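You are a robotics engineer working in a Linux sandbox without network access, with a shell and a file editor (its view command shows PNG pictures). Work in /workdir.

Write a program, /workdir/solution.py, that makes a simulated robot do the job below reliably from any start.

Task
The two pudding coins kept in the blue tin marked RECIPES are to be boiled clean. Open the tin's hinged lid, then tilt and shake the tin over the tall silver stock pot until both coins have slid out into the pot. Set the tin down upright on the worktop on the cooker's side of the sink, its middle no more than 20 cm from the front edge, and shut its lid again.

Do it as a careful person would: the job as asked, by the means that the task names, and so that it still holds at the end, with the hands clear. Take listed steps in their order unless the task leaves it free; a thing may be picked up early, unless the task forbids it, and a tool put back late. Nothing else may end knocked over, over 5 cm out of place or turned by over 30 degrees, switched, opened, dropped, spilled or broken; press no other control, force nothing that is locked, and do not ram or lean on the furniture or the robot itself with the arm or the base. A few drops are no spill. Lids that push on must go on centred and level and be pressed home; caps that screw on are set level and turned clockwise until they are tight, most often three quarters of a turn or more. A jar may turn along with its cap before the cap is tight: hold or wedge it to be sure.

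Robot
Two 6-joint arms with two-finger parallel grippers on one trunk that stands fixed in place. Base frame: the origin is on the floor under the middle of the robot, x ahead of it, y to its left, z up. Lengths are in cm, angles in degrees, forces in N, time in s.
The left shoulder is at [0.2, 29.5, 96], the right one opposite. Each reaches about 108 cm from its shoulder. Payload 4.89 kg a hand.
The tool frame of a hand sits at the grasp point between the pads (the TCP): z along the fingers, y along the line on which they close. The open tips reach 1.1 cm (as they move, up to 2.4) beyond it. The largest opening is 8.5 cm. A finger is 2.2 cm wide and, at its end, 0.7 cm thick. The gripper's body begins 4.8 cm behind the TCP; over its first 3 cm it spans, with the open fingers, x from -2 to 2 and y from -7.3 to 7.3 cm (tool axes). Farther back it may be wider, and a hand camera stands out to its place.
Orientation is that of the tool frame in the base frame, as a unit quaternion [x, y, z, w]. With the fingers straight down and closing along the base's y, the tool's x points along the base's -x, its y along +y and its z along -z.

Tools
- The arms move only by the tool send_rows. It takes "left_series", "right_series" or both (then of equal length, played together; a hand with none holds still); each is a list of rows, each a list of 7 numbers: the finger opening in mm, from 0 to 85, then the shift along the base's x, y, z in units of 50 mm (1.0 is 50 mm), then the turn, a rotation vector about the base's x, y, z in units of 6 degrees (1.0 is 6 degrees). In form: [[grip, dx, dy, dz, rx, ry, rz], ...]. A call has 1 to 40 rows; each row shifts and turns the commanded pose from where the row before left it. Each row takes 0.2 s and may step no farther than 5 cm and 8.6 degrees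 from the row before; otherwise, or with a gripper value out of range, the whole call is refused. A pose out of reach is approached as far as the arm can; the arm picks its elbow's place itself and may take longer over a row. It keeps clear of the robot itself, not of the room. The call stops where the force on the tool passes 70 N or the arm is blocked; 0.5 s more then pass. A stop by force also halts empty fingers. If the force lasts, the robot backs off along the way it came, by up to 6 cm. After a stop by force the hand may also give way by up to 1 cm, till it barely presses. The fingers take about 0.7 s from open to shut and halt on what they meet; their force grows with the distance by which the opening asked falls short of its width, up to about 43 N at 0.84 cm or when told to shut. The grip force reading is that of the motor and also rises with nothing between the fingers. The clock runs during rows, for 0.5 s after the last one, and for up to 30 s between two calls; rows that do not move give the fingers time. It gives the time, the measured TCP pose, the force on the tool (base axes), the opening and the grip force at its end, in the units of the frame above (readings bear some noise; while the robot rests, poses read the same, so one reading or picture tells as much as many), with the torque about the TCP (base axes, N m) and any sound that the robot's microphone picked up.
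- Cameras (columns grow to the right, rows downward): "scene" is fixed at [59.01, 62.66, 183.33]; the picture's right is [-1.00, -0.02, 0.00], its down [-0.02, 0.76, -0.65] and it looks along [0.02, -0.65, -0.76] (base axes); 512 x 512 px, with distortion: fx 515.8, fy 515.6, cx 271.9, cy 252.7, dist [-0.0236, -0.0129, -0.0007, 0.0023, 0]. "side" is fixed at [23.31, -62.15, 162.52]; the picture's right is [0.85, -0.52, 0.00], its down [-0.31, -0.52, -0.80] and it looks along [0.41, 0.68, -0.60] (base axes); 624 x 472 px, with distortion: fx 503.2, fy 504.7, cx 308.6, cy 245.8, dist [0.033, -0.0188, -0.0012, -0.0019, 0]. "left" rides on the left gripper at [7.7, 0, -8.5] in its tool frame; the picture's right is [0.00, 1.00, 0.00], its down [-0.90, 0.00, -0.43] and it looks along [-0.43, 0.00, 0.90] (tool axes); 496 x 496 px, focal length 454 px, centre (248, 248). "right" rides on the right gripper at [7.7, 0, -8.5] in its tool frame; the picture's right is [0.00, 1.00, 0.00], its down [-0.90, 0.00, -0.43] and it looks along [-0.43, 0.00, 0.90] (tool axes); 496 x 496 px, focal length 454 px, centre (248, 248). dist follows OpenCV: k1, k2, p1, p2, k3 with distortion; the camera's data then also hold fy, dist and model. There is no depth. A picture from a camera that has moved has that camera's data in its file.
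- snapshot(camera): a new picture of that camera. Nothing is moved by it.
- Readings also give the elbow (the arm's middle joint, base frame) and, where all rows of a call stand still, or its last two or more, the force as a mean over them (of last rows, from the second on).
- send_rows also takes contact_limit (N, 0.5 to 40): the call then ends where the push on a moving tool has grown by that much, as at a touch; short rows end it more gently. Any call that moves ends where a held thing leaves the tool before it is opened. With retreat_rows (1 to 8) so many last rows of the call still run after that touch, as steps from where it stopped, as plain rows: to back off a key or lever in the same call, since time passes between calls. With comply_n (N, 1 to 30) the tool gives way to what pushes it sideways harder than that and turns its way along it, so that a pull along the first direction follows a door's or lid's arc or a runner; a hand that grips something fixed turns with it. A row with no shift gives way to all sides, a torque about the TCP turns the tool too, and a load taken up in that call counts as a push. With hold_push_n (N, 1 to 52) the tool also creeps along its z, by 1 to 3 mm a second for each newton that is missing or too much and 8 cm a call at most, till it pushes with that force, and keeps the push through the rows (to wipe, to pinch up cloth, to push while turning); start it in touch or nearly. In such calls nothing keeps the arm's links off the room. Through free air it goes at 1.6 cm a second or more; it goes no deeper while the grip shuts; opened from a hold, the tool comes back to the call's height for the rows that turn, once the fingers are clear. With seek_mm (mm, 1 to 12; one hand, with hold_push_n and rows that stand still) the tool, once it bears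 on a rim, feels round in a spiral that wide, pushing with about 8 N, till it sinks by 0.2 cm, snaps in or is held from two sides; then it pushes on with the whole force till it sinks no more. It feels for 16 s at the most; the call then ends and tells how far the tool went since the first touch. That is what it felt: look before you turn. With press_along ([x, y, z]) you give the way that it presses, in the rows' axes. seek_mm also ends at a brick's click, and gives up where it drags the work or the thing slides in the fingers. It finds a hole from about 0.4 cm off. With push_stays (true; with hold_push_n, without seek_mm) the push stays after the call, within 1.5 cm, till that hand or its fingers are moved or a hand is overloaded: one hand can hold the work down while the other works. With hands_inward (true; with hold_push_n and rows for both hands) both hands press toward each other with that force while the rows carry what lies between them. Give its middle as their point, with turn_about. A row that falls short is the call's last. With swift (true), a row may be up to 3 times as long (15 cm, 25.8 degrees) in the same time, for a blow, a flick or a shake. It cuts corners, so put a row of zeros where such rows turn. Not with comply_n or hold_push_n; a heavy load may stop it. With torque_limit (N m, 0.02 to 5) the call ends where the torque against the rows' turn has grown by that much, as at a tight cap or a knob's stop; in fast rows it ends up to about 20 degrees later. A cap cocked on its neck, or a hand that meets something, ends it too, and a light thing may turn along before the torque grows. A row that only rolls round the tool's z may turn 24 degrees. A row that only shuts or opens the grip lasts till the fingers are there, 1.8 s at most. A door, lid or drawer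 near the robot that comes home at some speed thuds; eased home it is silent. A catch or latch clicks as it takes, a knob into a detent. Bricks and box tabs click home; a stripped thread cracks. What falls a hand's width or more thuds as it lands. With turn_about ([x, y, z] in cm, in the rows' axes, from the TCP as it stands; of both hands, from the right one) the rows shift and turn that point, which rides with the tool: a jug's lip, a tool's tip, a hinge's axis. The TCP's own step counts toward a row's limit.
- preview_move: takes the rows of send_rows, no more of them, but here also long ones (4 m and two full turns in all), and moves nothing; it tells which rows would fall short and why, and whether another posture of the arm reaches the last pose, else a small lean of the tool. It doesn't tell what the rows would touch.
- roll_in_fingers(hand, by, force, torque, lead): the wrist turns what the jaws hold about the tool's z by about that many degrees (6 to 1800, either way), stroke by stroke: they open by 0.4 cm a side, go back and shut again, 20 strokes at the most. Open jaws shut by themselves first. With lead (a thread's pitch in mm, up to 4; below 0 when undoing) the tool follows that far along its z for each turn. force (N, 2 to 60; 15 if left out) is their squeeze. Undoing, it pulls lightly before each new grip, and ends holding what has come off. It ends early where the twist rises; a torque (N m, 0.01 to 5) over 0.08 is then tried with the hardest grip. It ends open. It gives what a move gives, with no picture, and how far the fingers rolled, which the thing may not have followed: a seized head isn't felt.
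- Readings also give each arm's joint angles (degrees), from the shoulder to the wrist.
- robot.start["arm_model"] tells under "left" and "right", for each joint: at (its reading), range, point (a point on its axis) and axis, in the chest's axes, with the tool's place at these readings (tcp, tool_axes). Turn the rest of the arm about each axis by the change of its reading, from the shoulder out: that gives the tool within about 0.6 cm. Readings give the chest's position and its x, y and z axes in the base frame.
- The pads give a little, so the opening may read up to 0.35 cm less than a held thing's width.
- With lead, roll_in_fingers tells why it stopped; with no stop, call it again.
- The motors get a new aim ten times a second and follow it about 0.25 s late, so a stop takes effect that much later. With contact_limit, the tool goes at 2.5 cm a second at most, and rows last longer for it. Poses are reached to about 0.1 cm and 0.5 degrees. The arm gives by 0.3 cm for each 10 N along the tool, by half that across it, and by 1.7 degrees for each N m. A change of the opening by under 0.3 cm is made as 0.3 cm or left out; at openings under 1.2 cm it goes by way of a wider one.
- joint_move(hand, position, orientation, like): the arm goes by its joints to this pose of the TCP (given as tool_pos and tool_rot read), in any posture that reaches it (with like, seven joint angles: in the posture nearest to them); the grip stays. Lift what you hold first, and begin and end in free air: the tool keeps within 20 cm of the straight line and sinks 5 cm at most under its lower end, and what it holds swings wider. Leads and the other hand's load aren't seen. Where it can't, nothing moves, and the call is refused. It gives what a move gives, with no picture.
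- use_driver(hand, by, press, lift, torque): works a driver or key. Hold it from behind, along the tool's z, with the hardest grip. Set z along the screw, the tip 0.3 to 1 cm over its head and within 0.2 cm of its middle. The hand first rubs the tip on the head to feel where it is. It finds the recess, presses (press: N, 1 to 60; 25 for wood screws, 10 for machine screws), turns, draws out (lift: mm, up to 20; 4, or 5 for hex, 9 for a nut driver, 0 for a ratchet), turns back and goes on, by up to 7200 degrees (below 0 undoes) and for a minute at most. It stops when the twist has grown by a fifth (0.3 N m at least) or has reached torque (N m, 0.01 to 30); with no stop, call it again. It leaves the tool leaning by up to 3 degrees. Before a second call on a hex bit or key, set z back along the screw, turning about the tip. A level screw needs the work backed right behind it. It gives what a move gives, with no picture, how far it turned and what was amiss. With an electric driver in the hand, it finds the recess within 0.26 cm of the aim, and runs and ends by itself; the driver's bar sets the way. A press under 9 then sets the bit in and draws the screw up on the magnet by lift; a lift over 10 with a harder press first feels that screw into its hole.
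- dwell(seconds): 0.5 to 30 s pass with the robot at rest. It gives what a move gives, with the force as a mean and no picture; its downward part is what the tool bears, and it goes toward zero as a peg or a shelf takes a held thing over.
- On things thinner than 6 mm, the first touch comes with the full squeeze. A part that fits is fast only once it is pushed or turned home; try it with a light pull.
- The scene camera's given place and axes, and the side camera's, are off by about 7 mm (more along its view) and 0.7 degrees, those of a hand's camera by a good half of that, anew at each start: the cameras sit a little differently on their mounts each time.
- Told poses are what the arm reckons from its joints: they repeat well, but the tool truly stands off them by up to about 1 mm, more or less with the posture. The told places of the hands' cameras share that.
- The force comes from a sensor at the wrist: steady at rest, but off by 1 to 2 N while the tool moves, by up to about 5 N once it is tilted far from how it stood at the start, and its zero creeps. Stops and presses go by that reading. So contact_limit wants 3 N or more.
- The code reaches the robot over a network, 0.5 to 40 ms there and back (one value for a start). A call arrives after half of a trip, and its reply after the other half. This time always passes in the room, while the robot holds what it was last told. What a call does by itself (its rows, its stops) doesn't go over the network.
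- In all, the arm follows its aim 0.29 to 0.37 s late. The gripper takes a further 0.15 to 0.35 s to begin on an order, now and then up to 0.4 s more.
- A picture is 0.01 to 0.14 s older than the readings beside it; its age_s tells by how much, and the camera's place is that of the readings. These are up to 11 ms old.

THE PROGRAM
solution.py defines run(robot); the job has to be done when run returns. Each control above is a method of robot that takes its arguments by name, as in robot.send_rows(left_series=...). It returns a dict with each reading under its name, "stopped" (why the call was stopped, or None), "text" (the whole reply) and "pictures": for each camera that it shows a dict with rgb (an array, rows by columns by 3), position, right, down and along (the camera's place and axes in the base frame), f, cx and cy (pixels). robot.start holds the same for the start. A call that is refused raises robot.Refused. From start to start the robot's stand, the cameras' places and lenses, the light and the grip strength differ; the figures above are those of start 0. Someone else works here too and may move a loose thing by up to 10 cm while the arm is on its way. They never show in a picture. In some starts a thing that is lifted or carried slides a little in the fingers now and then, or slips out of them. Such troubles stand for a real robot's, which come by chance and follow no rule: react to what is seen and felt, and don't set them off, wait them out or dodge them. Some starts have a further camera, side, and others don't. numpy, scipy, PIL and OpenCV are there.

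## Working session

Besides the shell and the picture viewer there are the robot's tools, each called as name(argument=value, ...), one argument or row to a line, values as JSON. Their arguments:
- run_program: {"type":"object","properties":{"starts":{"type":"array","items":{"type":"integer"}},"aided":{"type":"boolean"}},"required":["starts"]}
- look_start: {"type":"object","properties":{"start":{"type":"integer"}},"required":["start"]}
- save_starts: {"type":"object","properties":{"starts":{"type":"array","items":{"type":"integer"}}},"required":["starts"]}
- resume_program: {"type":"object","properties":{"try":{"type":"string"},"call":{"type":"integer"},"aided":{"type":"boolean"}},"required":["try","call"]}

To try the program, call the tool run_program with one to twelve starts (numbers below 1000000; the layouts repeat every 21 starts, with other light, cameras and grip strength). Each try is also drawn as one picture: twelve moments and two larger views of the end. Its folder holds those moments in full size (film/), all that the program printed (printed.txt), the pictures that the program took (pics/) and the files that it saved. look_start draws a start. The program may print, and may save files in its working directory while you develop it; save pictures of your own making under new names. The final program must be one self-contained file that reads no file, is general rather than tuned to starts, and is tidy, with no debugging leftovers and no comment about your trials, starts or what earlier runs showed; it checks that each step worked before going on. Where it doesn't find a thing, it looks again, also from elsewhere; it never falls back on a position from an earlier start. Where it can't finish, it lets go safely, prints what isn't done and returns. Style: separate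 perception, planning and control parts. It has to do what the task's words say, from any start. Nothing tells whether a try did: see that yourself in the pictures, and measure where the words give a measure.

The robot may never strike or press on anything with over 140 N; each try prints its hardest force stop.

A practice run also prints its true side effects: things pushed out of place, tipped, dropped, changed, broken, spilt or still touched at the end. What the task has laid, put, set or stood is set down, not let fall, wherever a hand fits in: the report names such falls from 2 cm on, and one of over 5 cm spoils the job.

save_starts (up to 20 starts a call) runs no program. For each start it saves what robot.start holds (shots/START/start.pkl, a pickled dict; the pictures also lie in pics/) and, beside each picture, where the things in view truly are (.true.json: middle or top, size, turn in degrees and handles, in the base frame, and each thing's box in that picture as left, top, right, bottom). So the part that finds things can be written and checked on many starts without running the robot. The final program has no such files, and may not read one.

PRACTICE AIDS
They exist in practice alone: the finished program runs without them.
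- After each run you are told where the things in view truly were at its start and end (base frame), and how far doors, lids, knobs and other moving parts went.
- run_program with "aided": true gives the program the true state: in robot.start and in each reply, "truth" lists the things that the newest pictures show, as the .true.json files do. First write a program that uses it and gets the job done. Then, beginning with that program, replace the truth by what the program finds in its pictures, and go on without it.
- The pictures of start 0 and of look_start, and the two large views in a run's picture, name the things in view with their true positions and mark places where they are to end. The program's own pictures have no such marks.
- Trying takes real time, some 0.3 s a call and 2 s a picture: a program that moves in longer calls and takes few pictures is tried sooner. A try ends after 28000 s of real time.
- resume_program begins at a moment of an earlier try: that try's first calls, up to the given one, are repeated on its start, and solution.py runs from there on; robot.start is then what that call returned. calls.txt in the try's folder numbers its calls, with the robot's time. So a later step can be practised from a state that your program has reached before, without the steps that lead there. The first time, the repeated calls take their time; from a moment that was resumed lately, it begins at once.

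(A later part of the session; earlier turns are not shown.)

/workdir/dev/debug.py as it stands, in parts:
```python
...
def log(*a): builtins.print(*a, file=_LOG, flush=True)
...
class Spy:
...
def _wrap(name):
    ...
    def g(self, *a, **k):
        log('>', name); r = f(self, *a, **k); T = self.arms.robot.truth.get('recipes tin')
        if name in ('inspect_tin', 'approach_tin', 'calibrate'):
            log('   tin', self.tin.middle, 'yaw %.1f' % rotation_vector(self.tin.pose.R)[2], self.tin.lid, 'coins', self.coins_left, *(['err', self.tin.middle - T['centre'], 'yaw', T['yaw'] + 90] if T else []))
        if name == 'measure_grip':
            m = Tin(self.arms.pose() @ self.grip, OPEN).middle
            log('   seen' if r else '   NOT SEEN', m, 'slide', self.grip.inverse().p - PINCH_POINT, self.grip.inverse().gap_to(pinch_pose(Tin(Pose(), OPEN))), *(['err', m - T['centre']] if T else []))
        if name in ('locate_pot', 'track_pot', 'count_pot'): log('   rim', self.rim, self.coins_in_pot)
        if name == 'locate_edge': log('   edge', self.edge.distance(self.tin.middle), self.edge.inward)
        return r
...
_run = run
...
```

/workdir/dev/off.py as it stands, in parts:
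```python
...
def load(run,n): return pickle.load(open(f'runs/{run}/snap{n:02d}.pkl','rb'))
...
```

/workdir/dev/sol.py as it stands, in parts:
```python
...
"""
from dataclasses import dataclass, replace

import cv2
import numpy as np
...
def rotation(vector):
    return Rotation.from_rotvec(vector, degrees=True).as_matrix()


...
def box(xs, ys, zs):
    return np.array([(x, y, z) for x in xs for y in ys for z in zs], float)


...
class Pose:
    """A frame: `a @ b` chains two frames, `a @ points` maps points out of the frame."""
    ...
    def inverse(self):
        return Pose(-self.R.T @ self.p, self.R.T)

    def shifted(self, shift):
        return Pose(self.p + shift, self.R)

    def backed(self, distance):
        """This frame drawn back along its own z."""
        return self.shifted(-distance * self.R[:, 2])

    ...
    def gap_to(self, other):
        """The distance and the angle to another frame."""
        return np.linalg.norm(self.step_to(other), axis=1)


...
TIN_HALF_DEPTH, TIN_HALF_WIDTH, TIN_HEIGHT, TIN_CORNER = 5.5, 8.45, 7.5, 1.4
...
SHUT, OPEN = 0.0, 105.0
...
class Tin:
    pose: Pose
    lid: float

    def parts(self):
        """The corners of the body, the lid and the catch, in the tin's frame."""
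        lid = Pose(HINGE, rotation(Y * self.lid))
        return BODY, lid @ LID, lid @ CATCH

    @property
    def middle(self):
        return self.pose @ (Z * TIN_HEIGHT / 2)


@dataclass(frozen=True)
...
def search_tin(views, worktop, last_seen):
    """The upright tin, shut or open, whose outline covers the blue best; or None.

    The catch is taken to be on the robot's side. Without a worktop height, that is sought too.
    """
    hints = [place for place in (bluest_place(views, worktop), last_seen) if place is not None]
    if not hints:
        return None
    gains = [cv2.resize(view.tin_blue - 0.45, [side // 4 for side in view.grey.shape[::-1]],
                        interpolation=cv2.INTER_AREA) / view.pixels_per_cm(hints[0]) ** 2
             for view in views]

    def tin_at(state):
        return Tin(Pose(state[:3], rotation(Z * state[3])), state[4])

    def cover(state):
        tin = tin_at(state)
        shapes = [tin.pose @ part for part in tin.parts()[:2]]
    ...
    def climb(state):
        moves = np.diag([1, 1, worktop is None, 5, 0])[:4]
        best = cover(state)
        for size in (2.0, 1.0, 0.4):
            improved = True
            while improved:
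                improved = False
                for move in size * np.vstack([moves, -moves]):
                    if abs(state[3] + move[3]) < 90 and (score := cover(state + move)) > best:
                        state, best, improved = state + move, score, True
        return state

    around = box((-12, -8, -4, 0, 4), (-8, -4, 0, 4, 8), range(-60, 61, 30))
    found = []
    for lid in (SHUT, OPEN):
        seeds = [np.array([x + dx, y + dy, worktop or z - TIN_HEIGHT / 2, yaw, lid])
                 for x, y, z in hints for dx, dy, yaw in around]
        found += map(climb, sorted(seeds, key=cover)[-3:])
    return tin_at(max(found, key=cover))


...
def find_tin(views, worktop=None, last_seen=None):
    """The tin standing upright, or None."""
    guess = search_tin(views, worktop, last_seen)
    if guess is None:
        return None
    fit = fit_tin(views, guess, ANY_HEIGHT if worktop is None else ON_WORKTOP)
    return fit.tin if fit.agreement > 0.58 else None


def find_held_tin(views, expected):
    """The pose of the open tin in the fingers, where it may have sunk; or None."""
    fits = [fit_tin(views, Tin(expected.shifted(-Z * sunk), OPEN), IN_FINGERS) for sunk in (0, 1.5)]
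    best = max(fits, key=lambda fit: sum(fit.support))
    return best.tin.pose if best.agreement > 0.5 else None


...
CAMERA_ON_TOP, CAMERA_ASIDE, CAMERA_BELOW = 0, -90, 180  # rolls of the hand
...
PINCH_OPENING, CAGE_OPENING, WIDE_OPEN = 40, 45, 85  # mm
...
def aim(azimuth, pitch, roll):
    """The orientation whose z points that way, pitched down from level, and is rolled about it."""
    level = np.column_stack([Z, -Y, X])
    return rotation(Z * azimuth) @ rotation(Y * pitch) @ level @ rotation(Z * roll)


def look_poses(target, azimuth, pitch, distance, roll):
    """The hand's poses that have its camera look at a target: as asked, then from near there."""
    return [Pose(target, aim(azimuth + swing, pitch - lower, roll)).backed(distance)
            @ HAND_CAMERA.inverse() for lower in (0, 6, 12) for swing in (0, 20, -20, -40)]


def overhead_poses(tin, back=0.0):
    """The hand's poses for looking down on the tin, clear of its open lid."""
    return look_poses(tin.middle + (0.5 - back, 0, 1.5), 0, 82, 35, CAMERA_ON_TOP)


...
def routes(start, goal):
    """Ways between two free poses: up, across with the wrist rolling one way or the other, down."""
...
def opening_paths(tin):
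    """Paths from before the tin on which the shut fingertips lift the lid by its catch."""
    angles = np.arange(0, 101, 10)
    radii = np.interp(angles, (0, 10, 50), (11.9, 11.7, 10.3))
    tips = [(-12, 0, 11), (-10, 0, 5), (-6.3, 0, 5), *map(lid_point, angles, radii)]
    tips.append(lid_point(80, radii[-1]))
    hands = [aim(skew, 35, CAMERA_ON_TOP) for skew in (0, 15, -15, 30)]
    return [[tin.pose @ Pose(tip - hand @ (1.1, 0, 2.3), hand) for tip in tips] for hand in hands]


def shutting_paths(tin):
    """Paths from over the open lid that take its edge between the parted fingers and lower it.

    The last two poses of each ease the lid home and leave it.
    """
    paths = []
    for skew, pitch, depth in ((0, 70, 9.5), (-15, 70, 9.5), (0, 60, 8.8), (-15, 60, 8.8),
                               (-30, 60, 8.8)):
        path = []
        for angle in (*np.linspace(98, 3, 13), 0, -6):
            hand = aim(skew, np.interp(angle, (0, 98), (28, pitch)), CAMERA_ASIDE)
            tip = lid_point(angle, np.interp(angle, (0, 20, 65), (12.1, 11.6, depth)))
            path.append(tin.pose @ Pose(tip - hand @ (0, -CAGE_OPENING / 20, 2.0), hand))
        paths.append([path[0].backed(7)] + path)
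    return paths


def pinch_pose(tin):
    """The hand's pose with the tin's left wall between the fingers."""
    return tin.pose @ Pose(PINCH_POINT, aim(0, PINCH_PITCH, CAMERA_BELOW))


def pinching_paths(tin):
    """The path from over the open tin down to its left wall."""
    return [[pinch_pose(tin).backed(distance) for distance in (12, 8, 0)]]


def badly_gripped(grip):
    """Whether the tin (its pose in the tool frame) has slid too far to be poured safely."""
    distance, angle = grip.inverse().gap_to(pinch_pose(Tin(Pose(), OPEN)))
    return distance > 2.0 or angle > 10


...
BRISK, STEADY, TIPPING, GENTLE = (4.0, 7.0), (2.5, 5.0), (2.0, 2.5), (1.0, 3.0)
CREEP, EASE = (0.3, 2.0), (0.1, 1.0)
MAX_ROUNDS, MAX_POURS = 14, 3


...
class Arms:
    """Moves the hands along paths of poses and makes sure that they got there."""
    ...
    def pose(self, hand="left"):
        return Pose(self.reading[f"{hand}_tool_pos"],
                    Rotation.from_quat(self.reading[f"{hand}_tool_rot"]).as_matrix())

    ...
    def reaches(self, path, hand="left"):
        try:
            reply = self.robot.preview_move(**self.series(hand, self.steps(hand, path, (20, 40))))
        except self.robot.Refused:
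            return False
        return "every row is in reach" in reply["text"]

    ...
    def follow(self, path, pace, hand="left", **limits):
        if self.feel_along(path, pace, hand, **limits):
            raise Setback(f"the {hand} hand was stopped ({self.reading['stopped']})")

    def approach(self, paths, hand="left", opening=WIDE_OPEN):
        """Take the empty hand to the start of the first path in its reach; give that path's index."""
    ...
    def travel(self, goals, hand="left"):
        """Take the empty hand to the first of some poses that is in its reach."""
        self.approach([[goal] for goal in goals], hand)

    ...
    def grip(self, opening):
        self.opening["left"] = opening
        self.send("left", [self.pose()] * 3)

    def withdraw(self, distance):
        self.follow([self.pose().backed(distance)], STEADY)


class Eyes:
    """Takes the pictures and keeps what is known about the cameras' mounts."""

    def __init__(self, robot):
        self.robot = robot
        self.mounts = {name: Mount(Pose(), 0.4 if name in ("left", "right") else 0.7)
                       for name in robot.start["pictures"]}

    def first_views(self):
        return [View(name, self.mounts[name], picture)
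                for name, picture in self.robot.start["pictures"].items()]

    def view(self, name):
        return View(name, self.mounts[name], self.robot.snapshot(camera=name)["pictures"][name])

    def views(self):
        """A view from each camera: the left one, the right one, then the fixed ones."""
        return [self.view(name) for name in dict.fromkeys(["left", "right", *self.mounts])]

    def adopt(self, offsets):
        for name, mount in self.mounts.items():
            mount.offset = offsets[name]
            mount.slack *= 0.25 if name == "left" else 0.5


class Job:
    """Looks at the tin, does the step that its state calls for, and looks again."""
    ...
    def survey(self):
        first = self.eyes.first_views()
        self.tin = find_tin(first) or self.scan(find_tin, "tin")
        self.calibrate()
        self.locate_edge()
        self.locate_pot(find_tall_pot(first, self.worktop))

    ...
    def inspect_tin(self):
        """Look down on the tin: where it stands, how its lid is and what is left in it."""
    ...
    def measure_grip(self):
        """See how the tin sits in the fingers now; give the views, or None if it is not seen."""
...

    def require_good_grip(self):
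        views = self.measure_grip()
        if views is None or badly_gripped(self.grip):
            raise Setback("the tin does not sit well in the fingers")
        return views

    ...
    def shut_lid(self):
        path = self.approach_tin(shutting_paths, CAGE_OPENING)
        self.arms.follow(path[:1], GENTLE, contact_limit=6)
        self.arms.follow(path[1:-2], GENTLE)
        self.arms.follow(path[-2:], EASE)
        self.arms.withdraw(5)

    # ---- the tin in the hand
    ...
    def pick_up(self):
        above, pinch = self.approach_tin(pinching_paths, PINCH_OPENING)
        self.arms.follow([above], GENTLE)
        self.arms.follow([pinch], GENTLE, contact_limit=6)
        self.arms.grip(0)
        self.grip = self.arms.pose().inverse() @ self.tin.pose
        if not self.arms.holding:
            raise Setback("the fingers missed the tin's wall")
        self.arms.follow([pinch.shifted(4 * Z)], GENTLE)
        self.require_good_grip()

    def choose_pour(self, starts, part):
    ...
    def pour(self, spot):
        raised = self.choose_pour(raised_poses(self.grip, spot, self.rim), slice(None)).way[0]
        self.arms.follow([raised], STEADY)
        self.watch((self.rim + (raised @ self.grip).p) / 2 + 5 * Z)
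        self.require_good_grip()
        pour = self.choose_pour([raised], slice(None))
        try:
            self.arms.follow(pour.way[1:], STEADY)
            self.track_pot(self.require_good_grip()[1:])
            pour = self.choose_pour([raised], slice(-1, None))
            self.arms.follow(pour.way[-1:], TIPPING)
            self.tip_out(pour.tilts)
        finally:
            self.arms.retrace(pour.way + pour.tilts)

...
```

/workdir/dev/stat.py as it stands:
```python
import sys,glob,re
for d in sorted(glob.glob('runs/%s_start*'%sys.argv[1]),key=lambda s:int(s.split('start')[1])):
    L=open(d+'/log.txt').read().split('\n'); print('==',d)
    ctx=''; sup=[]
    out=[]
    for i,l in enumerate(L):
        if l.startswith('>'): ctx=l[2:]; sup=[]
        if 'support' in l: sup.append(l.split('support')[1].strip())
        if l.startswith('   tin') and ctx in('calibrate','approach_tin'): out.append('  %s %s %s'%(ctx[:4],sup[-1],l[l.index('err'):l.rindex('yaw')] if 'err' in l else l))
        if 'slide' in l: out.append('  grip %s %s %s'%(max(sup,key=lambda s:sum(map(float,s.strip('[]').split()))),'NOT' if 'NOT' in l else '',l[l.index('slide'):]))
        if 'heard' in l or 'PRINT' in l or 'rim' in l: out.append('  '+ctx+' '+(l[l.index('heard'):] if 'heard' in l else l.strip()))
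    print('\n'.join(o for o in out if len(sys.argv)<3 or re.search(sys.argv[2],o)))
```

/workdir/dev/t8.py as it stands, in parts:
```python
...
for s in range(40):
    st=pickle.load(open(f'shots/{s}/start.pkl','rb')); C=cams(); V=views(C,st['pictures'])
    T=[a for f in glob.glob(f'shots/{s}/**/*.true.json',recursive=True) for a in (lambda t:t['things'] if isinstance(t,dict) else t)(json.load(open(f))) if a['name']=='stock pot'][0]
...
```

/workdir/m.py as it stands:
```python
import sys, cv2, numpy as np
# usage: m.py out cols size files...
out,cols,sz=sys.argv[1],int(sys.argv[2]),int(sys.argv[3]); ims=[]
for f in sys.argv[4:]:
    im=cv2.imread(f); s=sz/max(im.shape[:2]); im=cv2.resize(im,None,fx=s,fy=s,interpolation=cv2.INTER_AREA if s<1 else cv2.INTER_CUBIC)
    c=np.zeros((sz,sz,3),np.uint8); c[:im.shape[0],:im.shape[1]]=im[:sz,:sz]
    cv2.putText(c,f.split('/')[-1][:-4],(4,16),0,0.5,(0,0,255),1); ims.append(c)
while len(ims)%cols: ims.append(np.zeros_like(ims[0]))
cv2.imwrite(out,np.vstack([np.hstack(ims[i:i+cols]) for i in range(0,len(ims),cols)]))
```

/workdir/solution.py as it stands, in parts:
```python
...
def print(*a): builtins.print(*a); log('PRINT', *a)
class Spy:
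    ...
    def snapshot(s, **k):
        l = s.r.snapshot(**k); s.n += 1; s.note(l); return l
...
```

```bash
cd /workdir; cat > dev/x1.py <<'EOF'

def run(robot):
    a=Arms(robot); a.opening['left']=CAGE_OPENING
    tin=Tin(Pose((55.67,-14.99,94.23-3.75),rotation(Z*0.1)),OPEN)
    path=shutting_paths(tin)[0][1:]
    for i,p in enumerate(path[:13]):
        a.follow([p],GENTLE)
        r=robot.snapshot(camera='right'); t=r['truth']; t=t['things'] if isinstance(t,dict) else t
        print(i,a.reading['left_wrist_force'],'thud' in a.reading['text'],[(x['name'][-3:],x.get('centre'),x.get('angle'),x.get('yaw')) for x in t if 'recipes' in x['name']])
EOF
cat dev/sol.py dev/x1.py > solution.py
```

```text
(no output)
```

resume_program(
  try="012_start26",
  call=115,
  aided=true,
)

```text
start 26: the program ran to its end; ended at 156 s after 26 calls; force stops 0; side effects: none; picture: runs/013_start26/film.png
truly, at the start (base frame, cm): recipes tin lid middle [55.8, -15.0, 97.8], turned to -0.0 degrees (shut 0.0, open 105.0); recipes tin middle [56.0, -15.0, 93.7], turned -90.0 degrees; stock pot middle [81.0, 17.8, 104.7], turned -46.0 degrees; sink bench top [56.0, -7.0, 90.0], turned -90.0 degrees
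truly, at the end (base frame, cm): recipes tin lid middle [59.3, -6.1, 97.8], turned to -0.0 degrees (shut 0.0, open 105.0); recipes tin middle [59.5, -6.1, 93.7], turned -88.0 degrees; stock pot middle [81.0, 17.8, 104.7], turned -46.0 degrees; sink bench top [56.0, -7.0, 90.0], turned -90.0 degrees; steel pan middle [79.5, -11.3, 95.6], turned -90.0 degrees; dinner plate middle [79.3, -11.6, 91.2], turned -90.0 degrees; spoon middle [72.8, -30.0, 90.4], turned -28.0 degrees; dinner plate middle [79.5, 15.2, 91.9], turned -90.0 degrees; mug middle [89.1, -34.1, 95.3], turned -18.0 degrees; dinner plate middle [79.5, 15.2, 91.2], turned -90.0 degrees
truly, parts that move: recipes tin lid turns from 0 (shut) to 105 (open) degrees: -0 at the start, -0 to 105 on the way, -0 at the end
0 [-2.1, 0.1, 0.7] False [('lid', [63.2, -14.9, 103.4], None, None), ('tin', [55.9, -14.9, 93.7], None, -90.0)]
1 [-0.6, 0.2, 0.9] False [('lid', [63.2, -14.9, 103.4], None, None), ('tin', [55.9, -14.9, 93.7], None, -90.0)]
2 [-0.5, -0.2, -0.4] False [('lid', [62.5, -14.9, 103.6], None, None), ('tin', [55.9, -14.9, 93.7], None, -90.0)]
3 [-1.4, -0.3, 0.6] False [('lid', [61.8, -14.9, 103.6], None, None), ('tin', [55.9, -14.9, 93.7], None, -90.0)]
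4 [-0.8, -0.6, 0.4] False [('lid', [60.5, -14.9, 103.5], None, None), ('tin', [55.9, -14.9, 93.7], None, -90.0)]
5 [-1.4, -0.1, 0.2] False [('lid', [58.7, -14.9, 102.9], None, None), ('tin', [55.9, -14.9, 93.7], None, -90.0)]
6 [-1.7, 0.1, 0.2] False [('lid', [58.0, -14.9, 102.4], None, None), ('tin', [55.9, -14.9, 93.7], None, -90.0)]
7 [-0.9, -0.7, 0.4] False [('lid', [57.4, -14.9, 101.9], None, None), ('tin', [55.9, -14.9, 93.7], None, -90.0)]
8 [-0.9, -0.3, 0.5] False [('lid', [56.9, -14.9, 101.3], None, None), ('tin', [55.9, -14.9, 93.7], None, -90.0)]
9 [-1.2, -0.4, 1.1] False [('lid', [56.5, -14.9, 100.8], None, None), ('tin', [55.9, -14.9, 93.7], None, -90.0)]
10 [-1.5, -0.1, 1.5] False [('lid', [56.1, -14.9, 100.0], None, None), ('tin', [55.9, -14.9, 93.7], None, -90.0)]
11 [-1.9, -0.6, 1.2] False [('lid', [55.9, -14.9, 99.3], None, None), ('tin', [55.9, -14.9, 93.7], None, -90.0)]
12 [-1.1, -0.7, 0.9] True [('lid', [59.3, -6.1, 97.8], None, None), ('tin', [59.5, -6.1, 93.7], None, -88.0)]
```

```bash
cd /workdir; ls runs/013_start26/pics | grep png | tail -16 | tr '\n' ' '; f=$(ls runs/013_start26/pics/*right.png | tail -4); python m.py v/a.png 2 496 $f
```

```text
132_side.png 135_right.png 137_right.png 139_right.png 141_right.png 143_right.png 145_right.png 148_right.png 150_right.png 152_right.png 154_right.png 156_right.png 158_right.png 161_right.png 
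```

View /workdir/v/a.png

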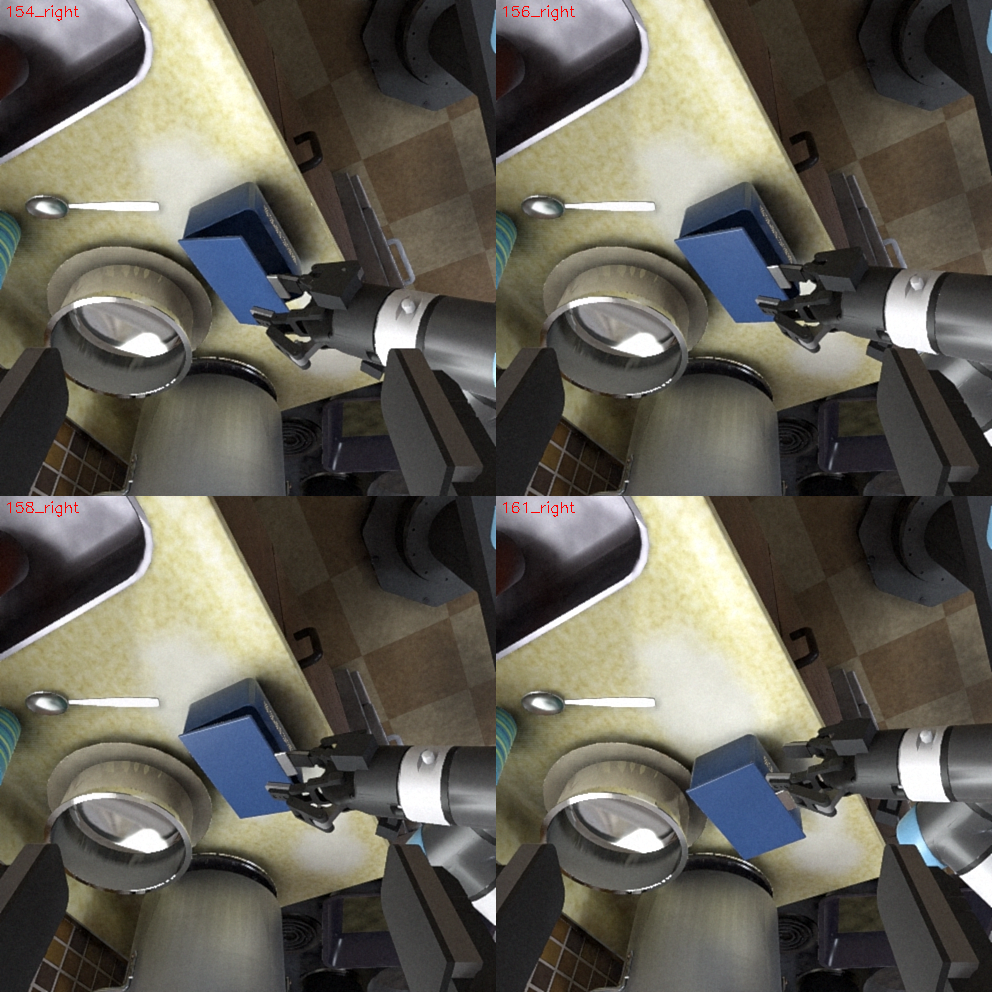

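```bash
cd /workdir; python - <<'EOF'
import pickle
print([s for s in range(40) if 'side' not in pickle.load(open(f'shots/{s}/start.pkl','rb'))['pictures']])
s=open('dev/sol.py').read()
def rep(a,b,n=1):
    global s
    assert s.count(a)==n,(a,s.count(a)); s=s.replace(a,b)

rep('''    @property
    def agreement(self):
        """The support that at least two views give."""
        return sorted(self.support)[-min(2, len(self.support))]
''','''    def borne_out(self, best, second):
        """Whether the two views that show most of the outline show at least these shares."""
        return bool(np.all(np.sort(self.support)[-2:] > (second, best)))
''')
rep("return fit.tin if fit.agreement > 0.58 else None","return fit.tin if fit.borne_out(0.7, 0.55) else None")
rep("return best.tin.pose if best.agreement > 0.5 else None","return best.tin.pose if best.borne_out(0.6, 0.35) else None")
rep('''        seeds = [np.array([x + dx, y + dy, worktop or z - TIN_HEIGHT / 2, yaw, lid])
                 for x, y, z in hints for dx, dy, yaw in around]
''','''        seeds = [np.array([x + dx, y + dy, z - TIN_HEIGHT / 2 if free else worktop, yaw, lid])
                 for x, y, z in hints for dx, dy, yaw in around]
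''')
rep("moves = np.diag([1, 1, worktop is None, 5, 0])[:4]","moves = np.diag([1, 1, free, 5, 0])[:4]")
rep('''    if not hints:
        return None
''','''    if not hints:
        return None
    free = worktop is None
''')
rep('''def badly_gripped(grip):
    """Whether the tin (its pose in the tool frame) has slid too far to be poured safely."""
    distance, angle = grip.inverse().gap_to(pinch_pose(Tin(Pose(), OPEN)))
    return distance > 2.0 or angle > 10
''','''def slide(grip):
    """How far the tin (its pose in the tool frame) has slid and turned in the fingers."""
    return grip.inverse().gap_to(pinch_pose(Tin(Pose(), OPEN)))
''')
rep('''MAX_ROUNDS, MAX_POURS = 14, 3
''','''# The slide and turn of the tin in the fingers at which it is set down to be gripped anew.
SLIDE_AT_LIFT, SLIDE_OVER_POT = (1.8, 10.0), (3.2, 15.0)
MAX_ROUNDS, MAX_POURS = 14, 3
''')
rep('''    def require_good_grip(self):
        views = self.measure_grip()
        if views is None or badly_gripped(self.grip):
''','''    def require_good_grip(self, most_slide):
        views = self.measure_grip()
        if views is None or np.any(slide(self.grip) > most_slide):
''')
rep('''        self.arms.follow([pinch.shifted(4 * Z)], GENTLE)
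        self.require_good_grip()
''','''        self.arms.follow([pinch.shifted(4 * Z)], GENTLE)
        self.require_good_grip(SLIDE_AT_LIFT)
''')
rep('''        self.require_good_grip()
        pour = self''','''        self.require_good_grip(SLIDE_AT_LIFT)
        pour = self''')
rep("self.require_good_grip()[1:]","self.require_good_grip(SLIDE_OVER_POT)[1:]")
rep('''    def withdraw(self, distance):
        self.follow([self.pose().backed(distance)], STEADY)
''','''    def withdraw(self, distance):
        """Draw the left hand back along its fingers, as far as the arm can."""
        for share in (1.0, 0.6, 0.3):
            path = [self.pose().backed(share * distance)]
            if self.reaches(path):
                self.follow(path, STEADY)
                return
''')
open('dev/sol.py','w').write(s)
EOF
sed -n '/^class Job/,$p' dev/sol.py | sed -n '1,45p;/the tin in the hand/,$p' | head -5; grep -c . dev/sol.py
```

```text
[]
class Job:
    """Looks at the tin, does the step that its state calls for, and looks again."""

    def __init__(self, robot):
        self.arms, self.eyes = Arms(robot), Eyes(robot)
812
```

```bash
cd /workdir; sed -i 's/self.grip.inverse().gap_to(pinch_pose(Tin(Pose(), OPEN)))/slide(self.grip)/' dev/debug.py; cat > dev/inject.py <<'EOF'

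# ---- development: no side camera, a forced re-grip at a shifted and turned spot, and the lid worked there
def run(robot):
    rng = np.random.default_rng(int(abs(robot.start['pictures']['scene']['position'][0]) * 1000))
    spy = Spy(robot); spy.start = dict(robot.start); spy.start['pictures'] = {k: v for k, v in robot.start['pictures'].items() if k != 'side'}
    global resting_place
    plain = resting_place; dy = rng.choice([-9, -6, 6, 9]); yaw = rng.choice([-20, -10, 10, 20]); dx = rng.choice([-3, 0])
    print('scenario', dx, dy, yaw)
    def moved(tin, edge):
        global resting_place
        resting_place = plain
        return Pose(tin.pose.p + (dx, dy, 0), rotation(Z * yaw))
    resting_place = moved
    pour = Job.pour
    def once(self, spot):
        Job.pour = pour
    Job.pour = once
    try:
        job = Job(spy); job.survey()
        for step in (job.open_lid, job.handle_tin, job.shut_lid):
            job.inspect_tin(); step()
        job.arms.travel([Pose(robot.start['left_tool_pos'], Rotation.from_quat(robot.start['left_tool_rot']).as_matrix())])
        log('======== the job from there')
        spy.start = dict(job.arms.reading); spy.start['pictures'] = {n: robot.snapshot(camera=n)['pictures'][n] for n in ('left', 'right', 'scene')}
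        _run(spy)
    except Exception: print(traceback.format_exc())
EOF
cat dev/sol.py dev/debug.py dev/inject.py > solution.py
```

```text
(no output)
```

run_program(
  starts=[0,15,16,17,19,21],
  aided=true,
)

```text
start 0: the program ran to its end; ended at 105 s after 98 calls; force stops 0; side effects: none; picture: runs/014_start0/film.png
truly, at the start (base frame, cm): recipes tin lid middle [60.8, -15.0, 97.8], turned to -0.0 degrees (shut 0.0, open 105.0); recipes tin middle [61.0, -15.0, 93.7], turned -90.0 degrees; stock pot middle [86.0, 17.8, 104.7], turned -46.0 degrees; sink bench top [61.0, -7.0, 90.0], turned -90.0 degrees
truly, at the end (base frame, cm): recipes tin lid middle [61.0, -23.9, 97.8], turned to -0.0 degrees (shut 0.0, open 105.0); recipes tin middle [61.2, -23.8, 93.7], turned -70.0 degrees; stock pot middle [86.0, 17.8, 104.7], turned -46.0 degrees; coin middle [61.8, -25.7, 90.5], turned -70.0 degrees; sink bench top [61.0, -7.0, 90.0], turned -90.0 degrees; spoon middle [77.8, -30.0, 90.4], turned -28.0 degrees; steel pan middle [84.5, -11.3, 95.6], turned -90.0 degrees; dinner plate middle [84.3, -11.6, 91.2], turned -90.0 degrees; mug middle [94.1, -34.1, 95.3], turned -18.0 degrees
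truly, parts that move: recipes tin lid turns from 0 (shut) to 105 (open) degrees: -0 at the start, -0 to 105 on the way, -0 at the end; back right ring dial turns from 0 (shut) to 210 (open) degrees: 0 at the start, 0 to 0 on the way, 0 at the end
scenario 0 -9 20
Traceback (most recent call last):
  File "solution.py", line 1078, in run
    job.arms.travel([Pose(robot.start['left_tool_pos'], Rotation.from_quat(robot.start['left_tool_rot']).as_matrix())])
    ~~~~~~~~~~~~~~~^^^^^^^^^^^^^^^^^^^^^^^^^^^^^^^^^^^^^^^^^^^^^^^^^^^^^^^^^^^^^^^^^^^^^^^^^^^^^^^^^^^^^^^^^^^^^^^^^^^^
  File "solution.py", line 684, in travel
    self.approach([[goal] for goal in goals], hand)
    ~~~~~~~~~~~~~^^^^^^^^^^^^^^^^^^^^^^^^^^^^^^^^^^
  File "solution.py", line 680, in approach
    raise Setback(f"a pose is out of the {hand} hand's reach")
<run_path>.Setback: a pose is out of the left hand's reach

start 15: the program ran to its end; ended at 263 s after 213 calls; force stops 0; side effects: none; picture: runs/014_start15/film.png
truly, at the start (base frame, cm): recipes tin lid middle [60.8, -15.0, 97.8], turned to -0.0 degrees (shut 0.0, open 105.0); recipes tin middle [61.0, -15.0, 93.7], turned -90.0 degrees; stock pot middle [86.0, 17.8, 104.7], turned -46.0 degrees; sink bench top [61.0, -7.0, 90.0], turned -90.0 degrees
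truly, at the end (base frame, cm): recipes tin lid middle [60.9, -23.8, 97.8], turned to -0.0 degrees (shut 0.0, open 105.0); recipes tin middle [61.1, -23.8, 93.7], turned -100.0 degrees; stock pot middle [86.0, 17.8, 104.7], turned -46.0 degrees; sink bench top [61.0, -7.0, 90.0], turned -90.0 degrees; spoon middle [77.8, -30.0, 90.4], turned -28.0 degrees; steel pan middle [84.5, -11.3, 95.6], turned -90.0 degrees; dinner plate middle [84.3, -11.6, 91.2], turned -90.0 degrees
truly, parts that move: recipes tin lid turns from 0 (shut) to 105 (open) degrees: -0 at the start, -0 to 105 on the way, -0 at the end; back right ring dial turns from 0 (shut) to 210 (open) degrees: 0 at the start, 0 to 0 on the way, 0 at the end; cold tap turns from 0 (shut) to 90 (open) degrees: 0 at the start, 0 to 0 on the way, 0 at the end
scenario 0 -9 -10
Done.

start 16: the program ran to its end; ended at 102 s after 97 calls; force stops 0; side effects: none; picture: runs/014_start16/film.png
truly, at the start (base frame, cm): recipes tin lid middle [50.8, -15.0, 97.8], turned to -0.0 degrees (shut 0.0, open 105.0); recipes tin middle [51.0, -15.0, 93.7], turned -90.0 degrees; stock pot middle [76.0, 17.8, 104.7], turned -46.0 degrees; sink bench top [51.0, -7.0, 90.0], turned -90.0 degrees
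truly, at the end (base frame, cm): recipes tin lid middle [47.7, -21.2, 97.8], turned to -0.0 degrees (shut 0.0, open 105.0); recipes tin middle [47.9, -21.1, 93.7], turned -80.0 degrees; stock pot middle [76.0, 17.8, 104.7], turned -46.0 degrees; coin middle [48.3, -23.1, 90.5], turned -80.0 degrees; coin middle [47.6, -19.1, 90.5], turned -80.0 degrees; sink bench top [51.0, -7.0, 90.0], turned -90.0 degrees; spoon middle [67.8, -30.0, 90.4], turned -28.0 degrees; steel pan middle [74.5, -11.3, 95.6], turned -90.0 degrees; dinner plate middle [74.3, -11.6, 91.2], turned -90.0 degrees
truly, parts that move: recipes tin lid turns from 0 (shut) to 105 (open) degrees: -0 at the start, -0 to 105 on the way, -0 at the end; back right ring dial turns from 0 (shut) to 210 (open) degrees: 0 at the start, 0 to 0 on the way, 0 at the end
scenario -3 -6 10
Traceback (most recent call last):
  File "solution.py", line 1078, in run
    job.arms.travel([Pose(robot.start['left_tool_pos'], Rotation.from_quat(robot.start['left_tool_rot']).as_matrix())])
    ~~~~~~~~~~~~~~~^^^^^^^^^^^^^^^^^^^^^^^^^^^^^^^^^^^^^^^^^^^^^^^^^^^^^^^^^^^^^^^^^^^^^^^^^^^^^^^^^^^^^^^^^^^^^^^^^^^^
  File "solution.py", line 684, in travel
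    self.approach([[goal] for goal in goals], hand)
    ~~~~~~~~~~~~~^^^^^^^^^^^^^^^^^^^^^^^^^^^^^^^^^^
  File "solution.py", line 680, in approach
    raise Setback(f"a pose is out of the {hand} hand's reach")
<run_path>.Setback: a pose is out of the left hand's reach

start 17: the program ran to its end; ended at 252 s after 194 calls; force stops 0; side effects: none; picture: runs/014_start17/film.png
truly, at the start (base frame, cm): recipes tin lid middle [55.8, -15.0, 97.8], turned to -0.0 degrees (shut 0.0, open 105.0); recipes tin middle [56.0, -15.0, 93.7], turned -90.0 degrees; stock pot middle [81.0, 17.8, 104.7], turned -46.0 degrees; sink bench top [56.0, -7.0, 90.0], turned -90.0 degrees
truly, at the end (base frame, cm): recipes tin lid middle [52.5, -24.1, 97.8], turned to -0.0 degrees (shut 0.0, open 105.0); recipes tin middle [52.7, -24.2, 93.7], turned -111.0 degrees; stock pot middle [81.0, 17.8, 104.7], turned -46.0 degrees; coin middle [79.9, 28.3, 93.6], turned -79.0 degrees; sink bench top [56.0, -7.0, 90.0], turned -90.0 degrees; spoon middle [72.8, -30.0, 90.4], turned -28.0 degrees; steel pan middle [79.5, -11.3, 95.6], turned -90.0 degrees; dinner plate middle [79.3, -11.6, 91.2], turned -90.0 degrees
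truly, parts that move: recipes tin lid turns from 0 (shut) to 105 (open) degrees: -0 at the start, -0 to 105 on the way, -0 at the end; back right ring dial turns from 0 (shut) to 210 (open) degrees: 0 at the start, 0 to 0 on the way, 0 at the end; cold tap turns from 0 (shut) to 90 (open) degrees: 0 at the start, 0 to 0 on the way, 0 at the end
scenario -3 -9 -20
Done.

start 19: the program ran to its end; ended at 247 s after 195 calls; force stops 0; side effects: none; picture: runs/014_start19/film.png
truly, at the start (base frame, cm): recipes tin lid middle [55.8, -15.0, 97.8], turned to -0.0 degrees (shut 0.0, open 105.0); recipes tin middle [56.0, -15.0, 93.7], turned -90.0 degrees; stock pot middle [81.0, 17.8, 104.7], turned -46.0 degrees; sink bench top [56.0, -7.0, 90.0], turned -90.0 degrees
truly, at the end (base frame, cm): recipes tin lid middle [56.3, -6.0, 97.8], turned to -0.0 degrees (shut 0.0, open 105.0); recipes tin middle [56.5, -6.1, 93.7], turned -111.0 degrees; stock pot middle [81.0, 17.8, 104.7], turned -46.0 degrees; steel pan middle [79.5, -11.3, 95.6], turned -90.0 degrees; dinner plate middle [79.3, -11.6, 91.2], turned -90.0 degrees
truly, parts that move: recipes tin lid turns from 0 (shut) to 105 (open) degrees: -0 at the start, -0 to 105 on the way, -0 at the end; back right ring dial turns from 0 (shut) to 210 (open) degrees: 0 at the start, 0 to 0 on the way, 0 at the end
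scenario 0 9 -20
Done.

start 21: the program ran to its end; ended at 255 s after 198 calls; force stops 0; side effects: none; picture: runs/014_start21/film.png
truly, at the start (base frame, cm): recipes tin lid middle [60.8, -15.0, 97.8], turned to -0.0 degrees (shut 0.0, open 105.0); recipes tin middle [61.0, -15.0, 93.7], turned -90.0 degrees; stock pot middle [86.0, 17.8, 104.7], turned -46.0 degrees; sink bench top [61.0, -7.0, 90.0], turned -90.0 degrees
truly, at the end (base frame, cm): recipes tin lid middle [61.1, -5.7, 97.8], turned to -0.0 degrees (shut 0.0, open 105.0); recipes tin middle [61.3, -5.7, 93.7], turned -80.0 degrees; stock pot middle [86.0, 17.8, 104.7], turned -46.0 degrees; sink bench top [61.0, -7.0, 90.0], turned -90.0 degrees; steel pan middle [84.5, -11.3, 95.6], turned -90.0 degrees; dinner plate middle [84.3, -11.6, 91.2], turned -90.0 degrees
truly, parts that move: recipes tin lid turns from 0 (shut) to 105 (open) degrees: -0 at the start, -0 to 105 on the way, -0 at the end; back right ring dial turns from 0 (shut) to 210 (open) degrees: 0 at the start, 0 to 0 on the way, 0 at the end
scenario 0 9 10
Done.
```

```bash
cd /workdir; for s in 0 16; do sed -n '/> shut_lid/,$p' runs/014_start$s/log.txt | grep -v "^ *File\|~~" | cut -c1-170 | tail -13; done; grep -c "> scan" runs/014*/log.txt; grep -h PRINT runs/014*/log.txt; python dev/stat.py 014 'cali|appr|NOT' | tr -s ' '; python dev/stat.py 014 'grip' | grep grip | tr -d '[]' | awk '{n=split($2" "$3" "$4,a," "); asort(a); print a[3],a[2]}' | sort -k2 -n | head -5
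```

```text
  #91 t 98.1 l 25 [54.34, -26.0, 101.65] F [-2.2, -1.1, 0.3] op 4.49 q [58, 47, 0, 70, 155, 142, -45] 
  #92 t 103.1 l 22 [54.29, -26.24, 99.63] F [-2.0, -1.0, 0.5] op 4.49 q [59, 49, 0, 70, 158, 143, -45] 
  #94 t 104.4 l 3 [49.9, -26.67, 101.96] F [-2.0, -0.8, 0.1] op 4.49 q [62, 45, 0, 72, 153, 145, -41] 
  preview: left hand would fall short: row 2, 3, 4, 5, 6, 7 (row 2: the arm would meet the other arm; short by 7.9 cm and 0.0 degrees; another posture of the arm reaches 
  preview: left hand would fall short: row 2, 3, 4, 5, 6, 7, 8, 9, 10, 11 (row 2: the arm would meet the other arm; short by 7.9 cm and 0.0 degrees; another posture of th
  preview: left hand would fall short: row 1, 2, 3, 4, 5, 6, 7 (row 1: the arm would meet the other arm; short by 1.0 cm and 0.0 degrees; another posture of the arm reach
  preview: left hand would fall short: row 1, 2, 3, 4, 5, 6, 7, 8, 9, 10, 11 (row 1: the arm would meet the other arm; short by 1.0 cm and 0.0 degrees; another posture of
PRINT Traceback (most recent call last):
    job.arms.travel([Pose(robot.start['left_tool_pos'], Rotation.from_quat(robot.start['left_tool_rot']).as_matrix())])
    self.approach([[goal] for goal in goals], hand)
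    raise Setback(f"a pose is out of the {hand} hand's reach")
<run_path>.Setback: a pose is out of the left hand's reach

  preview: left hand would fall short: row 1 (row 1: the arm would meet the other arm; short by 3.8 cm and 0.0 degrees; no clear posture reaches the last pose from here; 
  preview: left hand would fall short: row 1 (row 1: the arm would meet the other arm; short by 1.7 cm and 0.0 degrees; no clear posture reaches the last pose from here; 
  #93 t 102.1 l 2 [39.88, -22.09, 100.12] F [-3.3, -2.0, -0.3] op 4.51 q [66, 36, 0, 95, 172, 141, -49] 
  preview: left hand would fall short: row 1, 2, 3, 4, 5, 6, 7 (row 1: the arm would meet the other arm; short by 13.8 cm and 0.0 degrees; another posture of the arm reac
  preview: left hand would fall short: row 1, 2, 3, 4, 5, 6, 7, 8, 9, 10, 11 (row 1: the arm would meet the other arm; short by 13.8 cm and 0.0 degrees; another posture o
  preview: left hand would fall short: row 1, 2, 3, 4, 5, 6, 7 (row 1: the arm would meet the other arm; short by 14.2 cm and 0.0 degrees; another posture of the arm reac
  preview: left hand would fall short: row 1, 2, 3, 4, 5, 6, 7, 8, 9, 10, 11 (row 1: the arm would meet the other arm; short by 14.2 cm and 0.0 degrees; another posture o
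PRINT Traceback (most recent call last):
    job.arms.travel([Pose(robot.start['left_tool_pos'], Rotation.from_quat(robot.start['left_tool_rot']).as_matrix())])
    self.approach([[goal] for goal in goals], hand)
    raise Setback(f"a pose is out of the {hand} hand's reach")
<run_path>.Setback: a pose is out of the left hand's reach

runs/014_start0/log.txt:0
runs/014_start15/log.txt:0
runs/014_start16/log.txt:0
runs/014_start17/log.txt:0
runs/014_start19/log.txt:0
runs/014_start21/log.txt:0
PRINT scenario 0 -9 20
PRINT Traceback (most recent call last):
PRINT scenario 0 -9 -10
PRINT Done.
PRINT scenario -3 -6 10
PRINT Traceback (most recent call last):
PRINT scenario -3 -9 -20
PRINT Done.
PRINT scenario 0 9 -20
PRINT Done.
PRINT scenario 0 9 10
PRINT Done.
== runs/014_start0
 cali [0.94 0.9 0.98 0.89 1. ] err [-0.08 0.03 0.39] 
 appr [0.87 0.93 0.99] err [0.04 0.08 0.35] 
 appr [0.74 0.92 0.82] err [ 0. -0.03 0.37] 
 appr [0.86 0.86 0.76] err [-0.22 -0.02 0.38] 
 approach_tin PRINT Traceback (most recent call last):
== runs/014_start15
 cali [0.94 0.82 0.98 0.93 0.99] err [-0.11 0.03 0.38] 
 appr [0.86 0.87 0.98] err [-0.06 0.11 0.35] 
 appr [0.71 0.87 0.82] err [-0.11 -0.06 0.37] 
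 appr [0.86 0.81 0.86] err [-0.17 0.09 0.36] 
 cali [0.8 0.78 0.98 0.79 0.98] err [-0.07 0.01 0.26] 
 appr [0.78 0.82 0.96] err [0.09 0.07 0.24] 
 appr [0.64 0.83 0.8 ] err [ 0.05 -0.03 0.26] 
 appr [0.85 0.81 0.88] err [-0.05 0.04 0.22] 
== runs/014_start16
 cali [0.92 0.88 0.99 0.87 0.05] err [-0.17 0.04 0.29] 
 appr [0.93 0.86 0.33] err [-0.06 -0. 0.24] 
 appr [0.72 0.86 0.11] err [-0.07 0.08 0.29] 
 appr [0.91 0.82 0.08] err [-0.14 0.01 0.31] 
 approach_tin PRINT Traceback (most recent call last):
== runs/014_start17
 cali [0.95 0.91 0.99 0.91 0.96] err [-0.13 -0.12 0.14] 
 appr [0.9 0.86 0.96] err [ 0.05 -0.03 0.1 ] 
 appr [0.76 0.81 0.99] err [ 0.04 -0.13 0.13] 
 appr [0.85 0.81 0.84] err [-0.14 -0.09 0.12] 
 cali [0.92 0.97 0.97 0.97 0.82] err [-0.13 -0.13 -0.08] 
 appr [0.83 0.96 0.84] err [ 0.02 -0.2 -0.09] 
 appr [0.69 0.79 0.88] err [ 0.14 -0.06 -0.11] 
 appr [0.87 0.8 0.82] err [-0. -0.06 -0.06] 
== runs/014_start19
 cali [0.89 0.84 0.98 0.92 0.76] err [-0.13 0.05 0.35] 
 appr [0.81 0.85 0.75] err [-0.06 0.08 0.32] 
 appr [0.72 0.88 0.7 ] err [-0.12 -0.02 0.35] 
 appr [0.98 0.98 0.76] err [-0.07 0.08 0.34] 
 cali [0.96 0.85 0.99 0.99 0.78] err [-0.1 0.05 0.45] 
 appr [0.87 0.99 0.77] err [-0.07 0.11 0.43] 
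 appr [0.72 0.98 0.68] err [-0.11 0.12 0.45] 
 appr [0.98 0.92 0.73] err [0.01 0.12 0.46] 
== runs/014_start21
 cali [0.95 0.93 0.96 0.87 0.92] err [-0.03 -0.15 0.2 ] 
 appr [0.91 0.87 0.92] err [ 0.09 -0.06 0.18] 
 appr [0.73 0.85 0.96] err [ 0.06 -0.15 0.2 ] 
 appr [0.96 0.83 0.94] err [-0.12 -0.12 0.21] 
 cali [0.95 0.82 0.99 0.91 0.96] err [ 0.07 -0.11 0.08] 
 appr [0.86 0.86 0.97] err [ 0.14 -0.07 0.06] 
 appr [0.72 0.95 0.96] err [ 0.18 -0.18 0.09] 
 appr [0.96 0.84 0.96] err [-0.07 -0.23 0.08] 
0.68 0.54
0.73 0.55
0.87 0.61
0.87 0.61
0.92 0.61
```

```bash
cd /workdir; python - <<'EOF'
s=open('dev/sol.py').read()
def rep(a,b,n=1):
    global s
    assert s.count(a)==n,(a,s.count(a)); s=s.replace(a,b)
rep('''    The last two poses of each ease the lid home and leave it.
''','''    Of the last four poses, two ease the lid home and two take the hand back and up.
''')
rep('''        paths.append([path[0].backed(7)] + path)
''','''        above = tin.pose @ Pose((-10, 0, 24), aim(skew, 55, CAMERA_ASIDE))
        paths.append([path[0].backed(7), *path, path[-1].backed(4), above])
''')
rep('''    for skew, pitch, depth in ((0, 70, 9.5), (-15, 70, 9.5), (0, 60, 8.8), (-15, 60, 8.8),
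                               (-30, 60, 8.8)):
''','''    for skew, (pitch, depth) in product((0, -15, -30), ((70, 9.5), (60, 8.8))):
''')
rep("from dataclasses import dataclass, replace\n","from dataclasses import dataclass, replace\nfrom itertools import product\n")
rep('''        self.arms.follow(path[1:-2], GENTLE)
        self.arms.follow(path[-2:], EASE)
        self.arms.withdraw(5)
''','''        self.arms.follow(path[1:-4], GENTLE)
        self.arms.follow(path[-4:-2], EASE)
        self.arms.follow(path[-2:], STEADY)
''')
rep("for skew in (0, 15, -15, 30)]","for skew in (0, 15, -15, 30, -30)]")
rep("return np.array([(x, y, z) for x in xs for y in ys for z in zs], float)","return np.array(list(product(xs, ys, zs)), float)")
open('dev/sol.py','w').write(s)
EOF
cat > dev/x2.py <<'EOF'

def run(robot):
    a=Arms(robot)
    for off in ((-18,-34,52),(-12,-44,48)):
        print('watch offset',off)
        for x,y in ((51,-15),(46,-15),(46,-22),(51,-25),(56,-25),(61,-25),(67,-23),(46,-7)):
            tin=Tin(Pose((x,y,90)),SHUT); sx,sy,sz=sight=-np.array(off,float)
            W=look_poses(tin.middle,*np.degrees([np.arctan2(sy,sx),np.arctan2(-sz,np.hypot(sx,sy))]),np.linalg.norm(sight),CAMERA_BELOW)[::4]
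            try:
                w=a.approach([[g] for g in W],'right'); o=a.approach([[g] for g in overhead_poses(tin)])
            except Setback as e: print(x,y,e); continue
            out=[]; here=a.pose()
            for yaw in (-15,0,15):
                tin=Tin(Pose((x,y,90),rotation(Z*yaw)),SHUT); r=''
                for plan in (opening_paths,lambda t:[p+[p[0]] for p in pinching_paths(t)],shutting_paths):
                    got='X'
                    for i,p in enumerate(plan(tin)):
                        ro=next((w_ for w_ in routes(here,p[0]) if a.reaches(w_+p[1:])),None)
                        if ro is not None:
                            back=any(a.reaches(ro[1::2]+p[1::3]+p[-2:]+b) for b in routes(p[-1],here))
                            got=str(i)+('' if back else '!'); break
                    r+=got+' '
                out.append(r)
            print(x,y,'watch',w,'over',o,'|',' | '.join(out),[round(q) for q in a.reading['right_joint angles']],a.reading['right_elbow'])
EOF
cat dev/sol.py dev/x2.py > solution.py
```

```text
(no output)
```

run_program(
  starts=[0],
  aided=true,
)

```text
start 0: the program ran to its end; ended at 115 s after 1156 calls; force stops 0; side effects: none; picture: runs/015_start0/film.png
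truly, at the start (base frame, cm): recipes tin lid middle [60.8, -15.0, 97.8], turned to -0.0 degrees (shut 0.0, open 105.0); recipes tin middle [61.0, -15.0, 93.7], turned -90.0 degrees; stock pot middle [86.0, 17.8, 104.7], turned -46.0 degrees; sink bench top [61.0, -7.0, 90.0], turned -90.0 degrees
truly, at the end (base frame, cm): recipes tin lid middle [60.8, -15.0, 97.8], turned to -0.0 degrees (shut 0.0, open 105.0); recipes tin middle [61.0, -15.0, 93.7], turned -90.0 degrees; stock pot middle [86.0, 17.8, 104.7], turned -46.0 degrees; sink bench top [61.0, -7.0, 90.0], turned -90.0 degrees
truly, parts that move: recipes tin lid turns from 0 (shut) to 105 (open) degrees: -0 at the start, -0 to -0 on the way, -0 at the end; tap spout turns from -70 (shut) to 70 (open) degrees: 22 at the start, 22 to 22 on the way, 22 at the end
watch offset (-18, -34, 52)
51 -15 watch 0 over 0 | 0 0 0  | 2 0 0  | 3 0 0  [-33, -18, 0, 66, 47, 79, -95] [-4.61, -34.2, 136.39]
46 -15 watch 0 over 0 | 0 0 0  | 2! 0 0  | X 0 2  [-40, -23, 0, 68, 42, 80, -103] [-6.4, -30.48, 135.01]
46 -22 watch 0 over 0 | X 0 2  | X 0 4  | X 0 X  [-53, -21, 0, 66, 40, 80, -116] [-2.51, -29.41, 135.68]
51 -25 watch 0 over 0 | 2 0 0  | X 0 4  | X 0 X  [-49, -14, 0, 62, 45, 80, -111] [-0.31, -33.69, 137.2]
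56 -25 watch 0 over 0 | 0 0 0  | 4 0 1  | X 0 1  [-42, -8, 0, 58, 47, 80, -105] [1.91, -37.42, 138.11]
61 -25 watch 0 over 0 | 0 0 1  | 2 0 1  | 4 0 3  [-37, -2, 0, 54, 50, 79, -99] [5.1, -40.4, 138.49]
67 -23 watch 0 over 0 | 0 0 1  | 0 0 3  | 0 0 3  [-31, 5, 0, 46, 51, 79, -93] [9.58, -43.28, 138.3]
46 -7 watch 0 over 0 | 0 0 0  | 0 0 0  | 0 0 0  [-21, -24, 0, 69, 47, 79, -83] [-9.78, -35.19, 134.9]
watch offset (-12, -44, 48)
51 -15 watch 0 over 0 | 0 0 0  | 2 0 0  | 4 0 2  [-45, -10, 0, 65, 45, 74, -120] [1.12, -36.19, 137.8]
46 -15 watch 0 over 0 | 0 0 0  | 2 0 2  | X 0 4  [-52, -16, 0, 68, 41, 76, -128] [-0.6, -32.51, 136.88]
46 -22 watch 0 over 2 | 0 0 0  | 2 0 4  | X 0 X  [-59, -11, 0, 64, 41, 77, -135] [2.5, -34.91, 137.81]
51 -25 watch 0 over 0 | 2 0 0  | 4 0 4  | X 0 X  [-55, -3, 0, 58, 43, 76, -131] [5.18, -39.7, 138.39]
56 -25 watch 0 over 0 | 0 0 0  | 2 0 2  | 4! 0 4  [-49, 2, 0, 53, 45, 75, -126] [7.8, -42.99, 138.51]
61 -25 watch 0 over 0 | 0 0 1  | 0! 0 1  | 4 0 3  [-45, 9, 0, 46, 46, 74, -121] [10.98, -45.99, 138.01]
67 -23 watch 0 over 0 | 0 0 1  | 0 0 3  | 2 0 3  [-39, 16, 0, 37, 46, 74, -115] [15.5, -48.69, 136.89]
46 -7 watch 0 over 0 | 0 0 0  | 0 0 0  | 4 0 0  [-40, -20, 0, 71, 44, 74, -116] [-4.58, -32.11, 135.99]
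```

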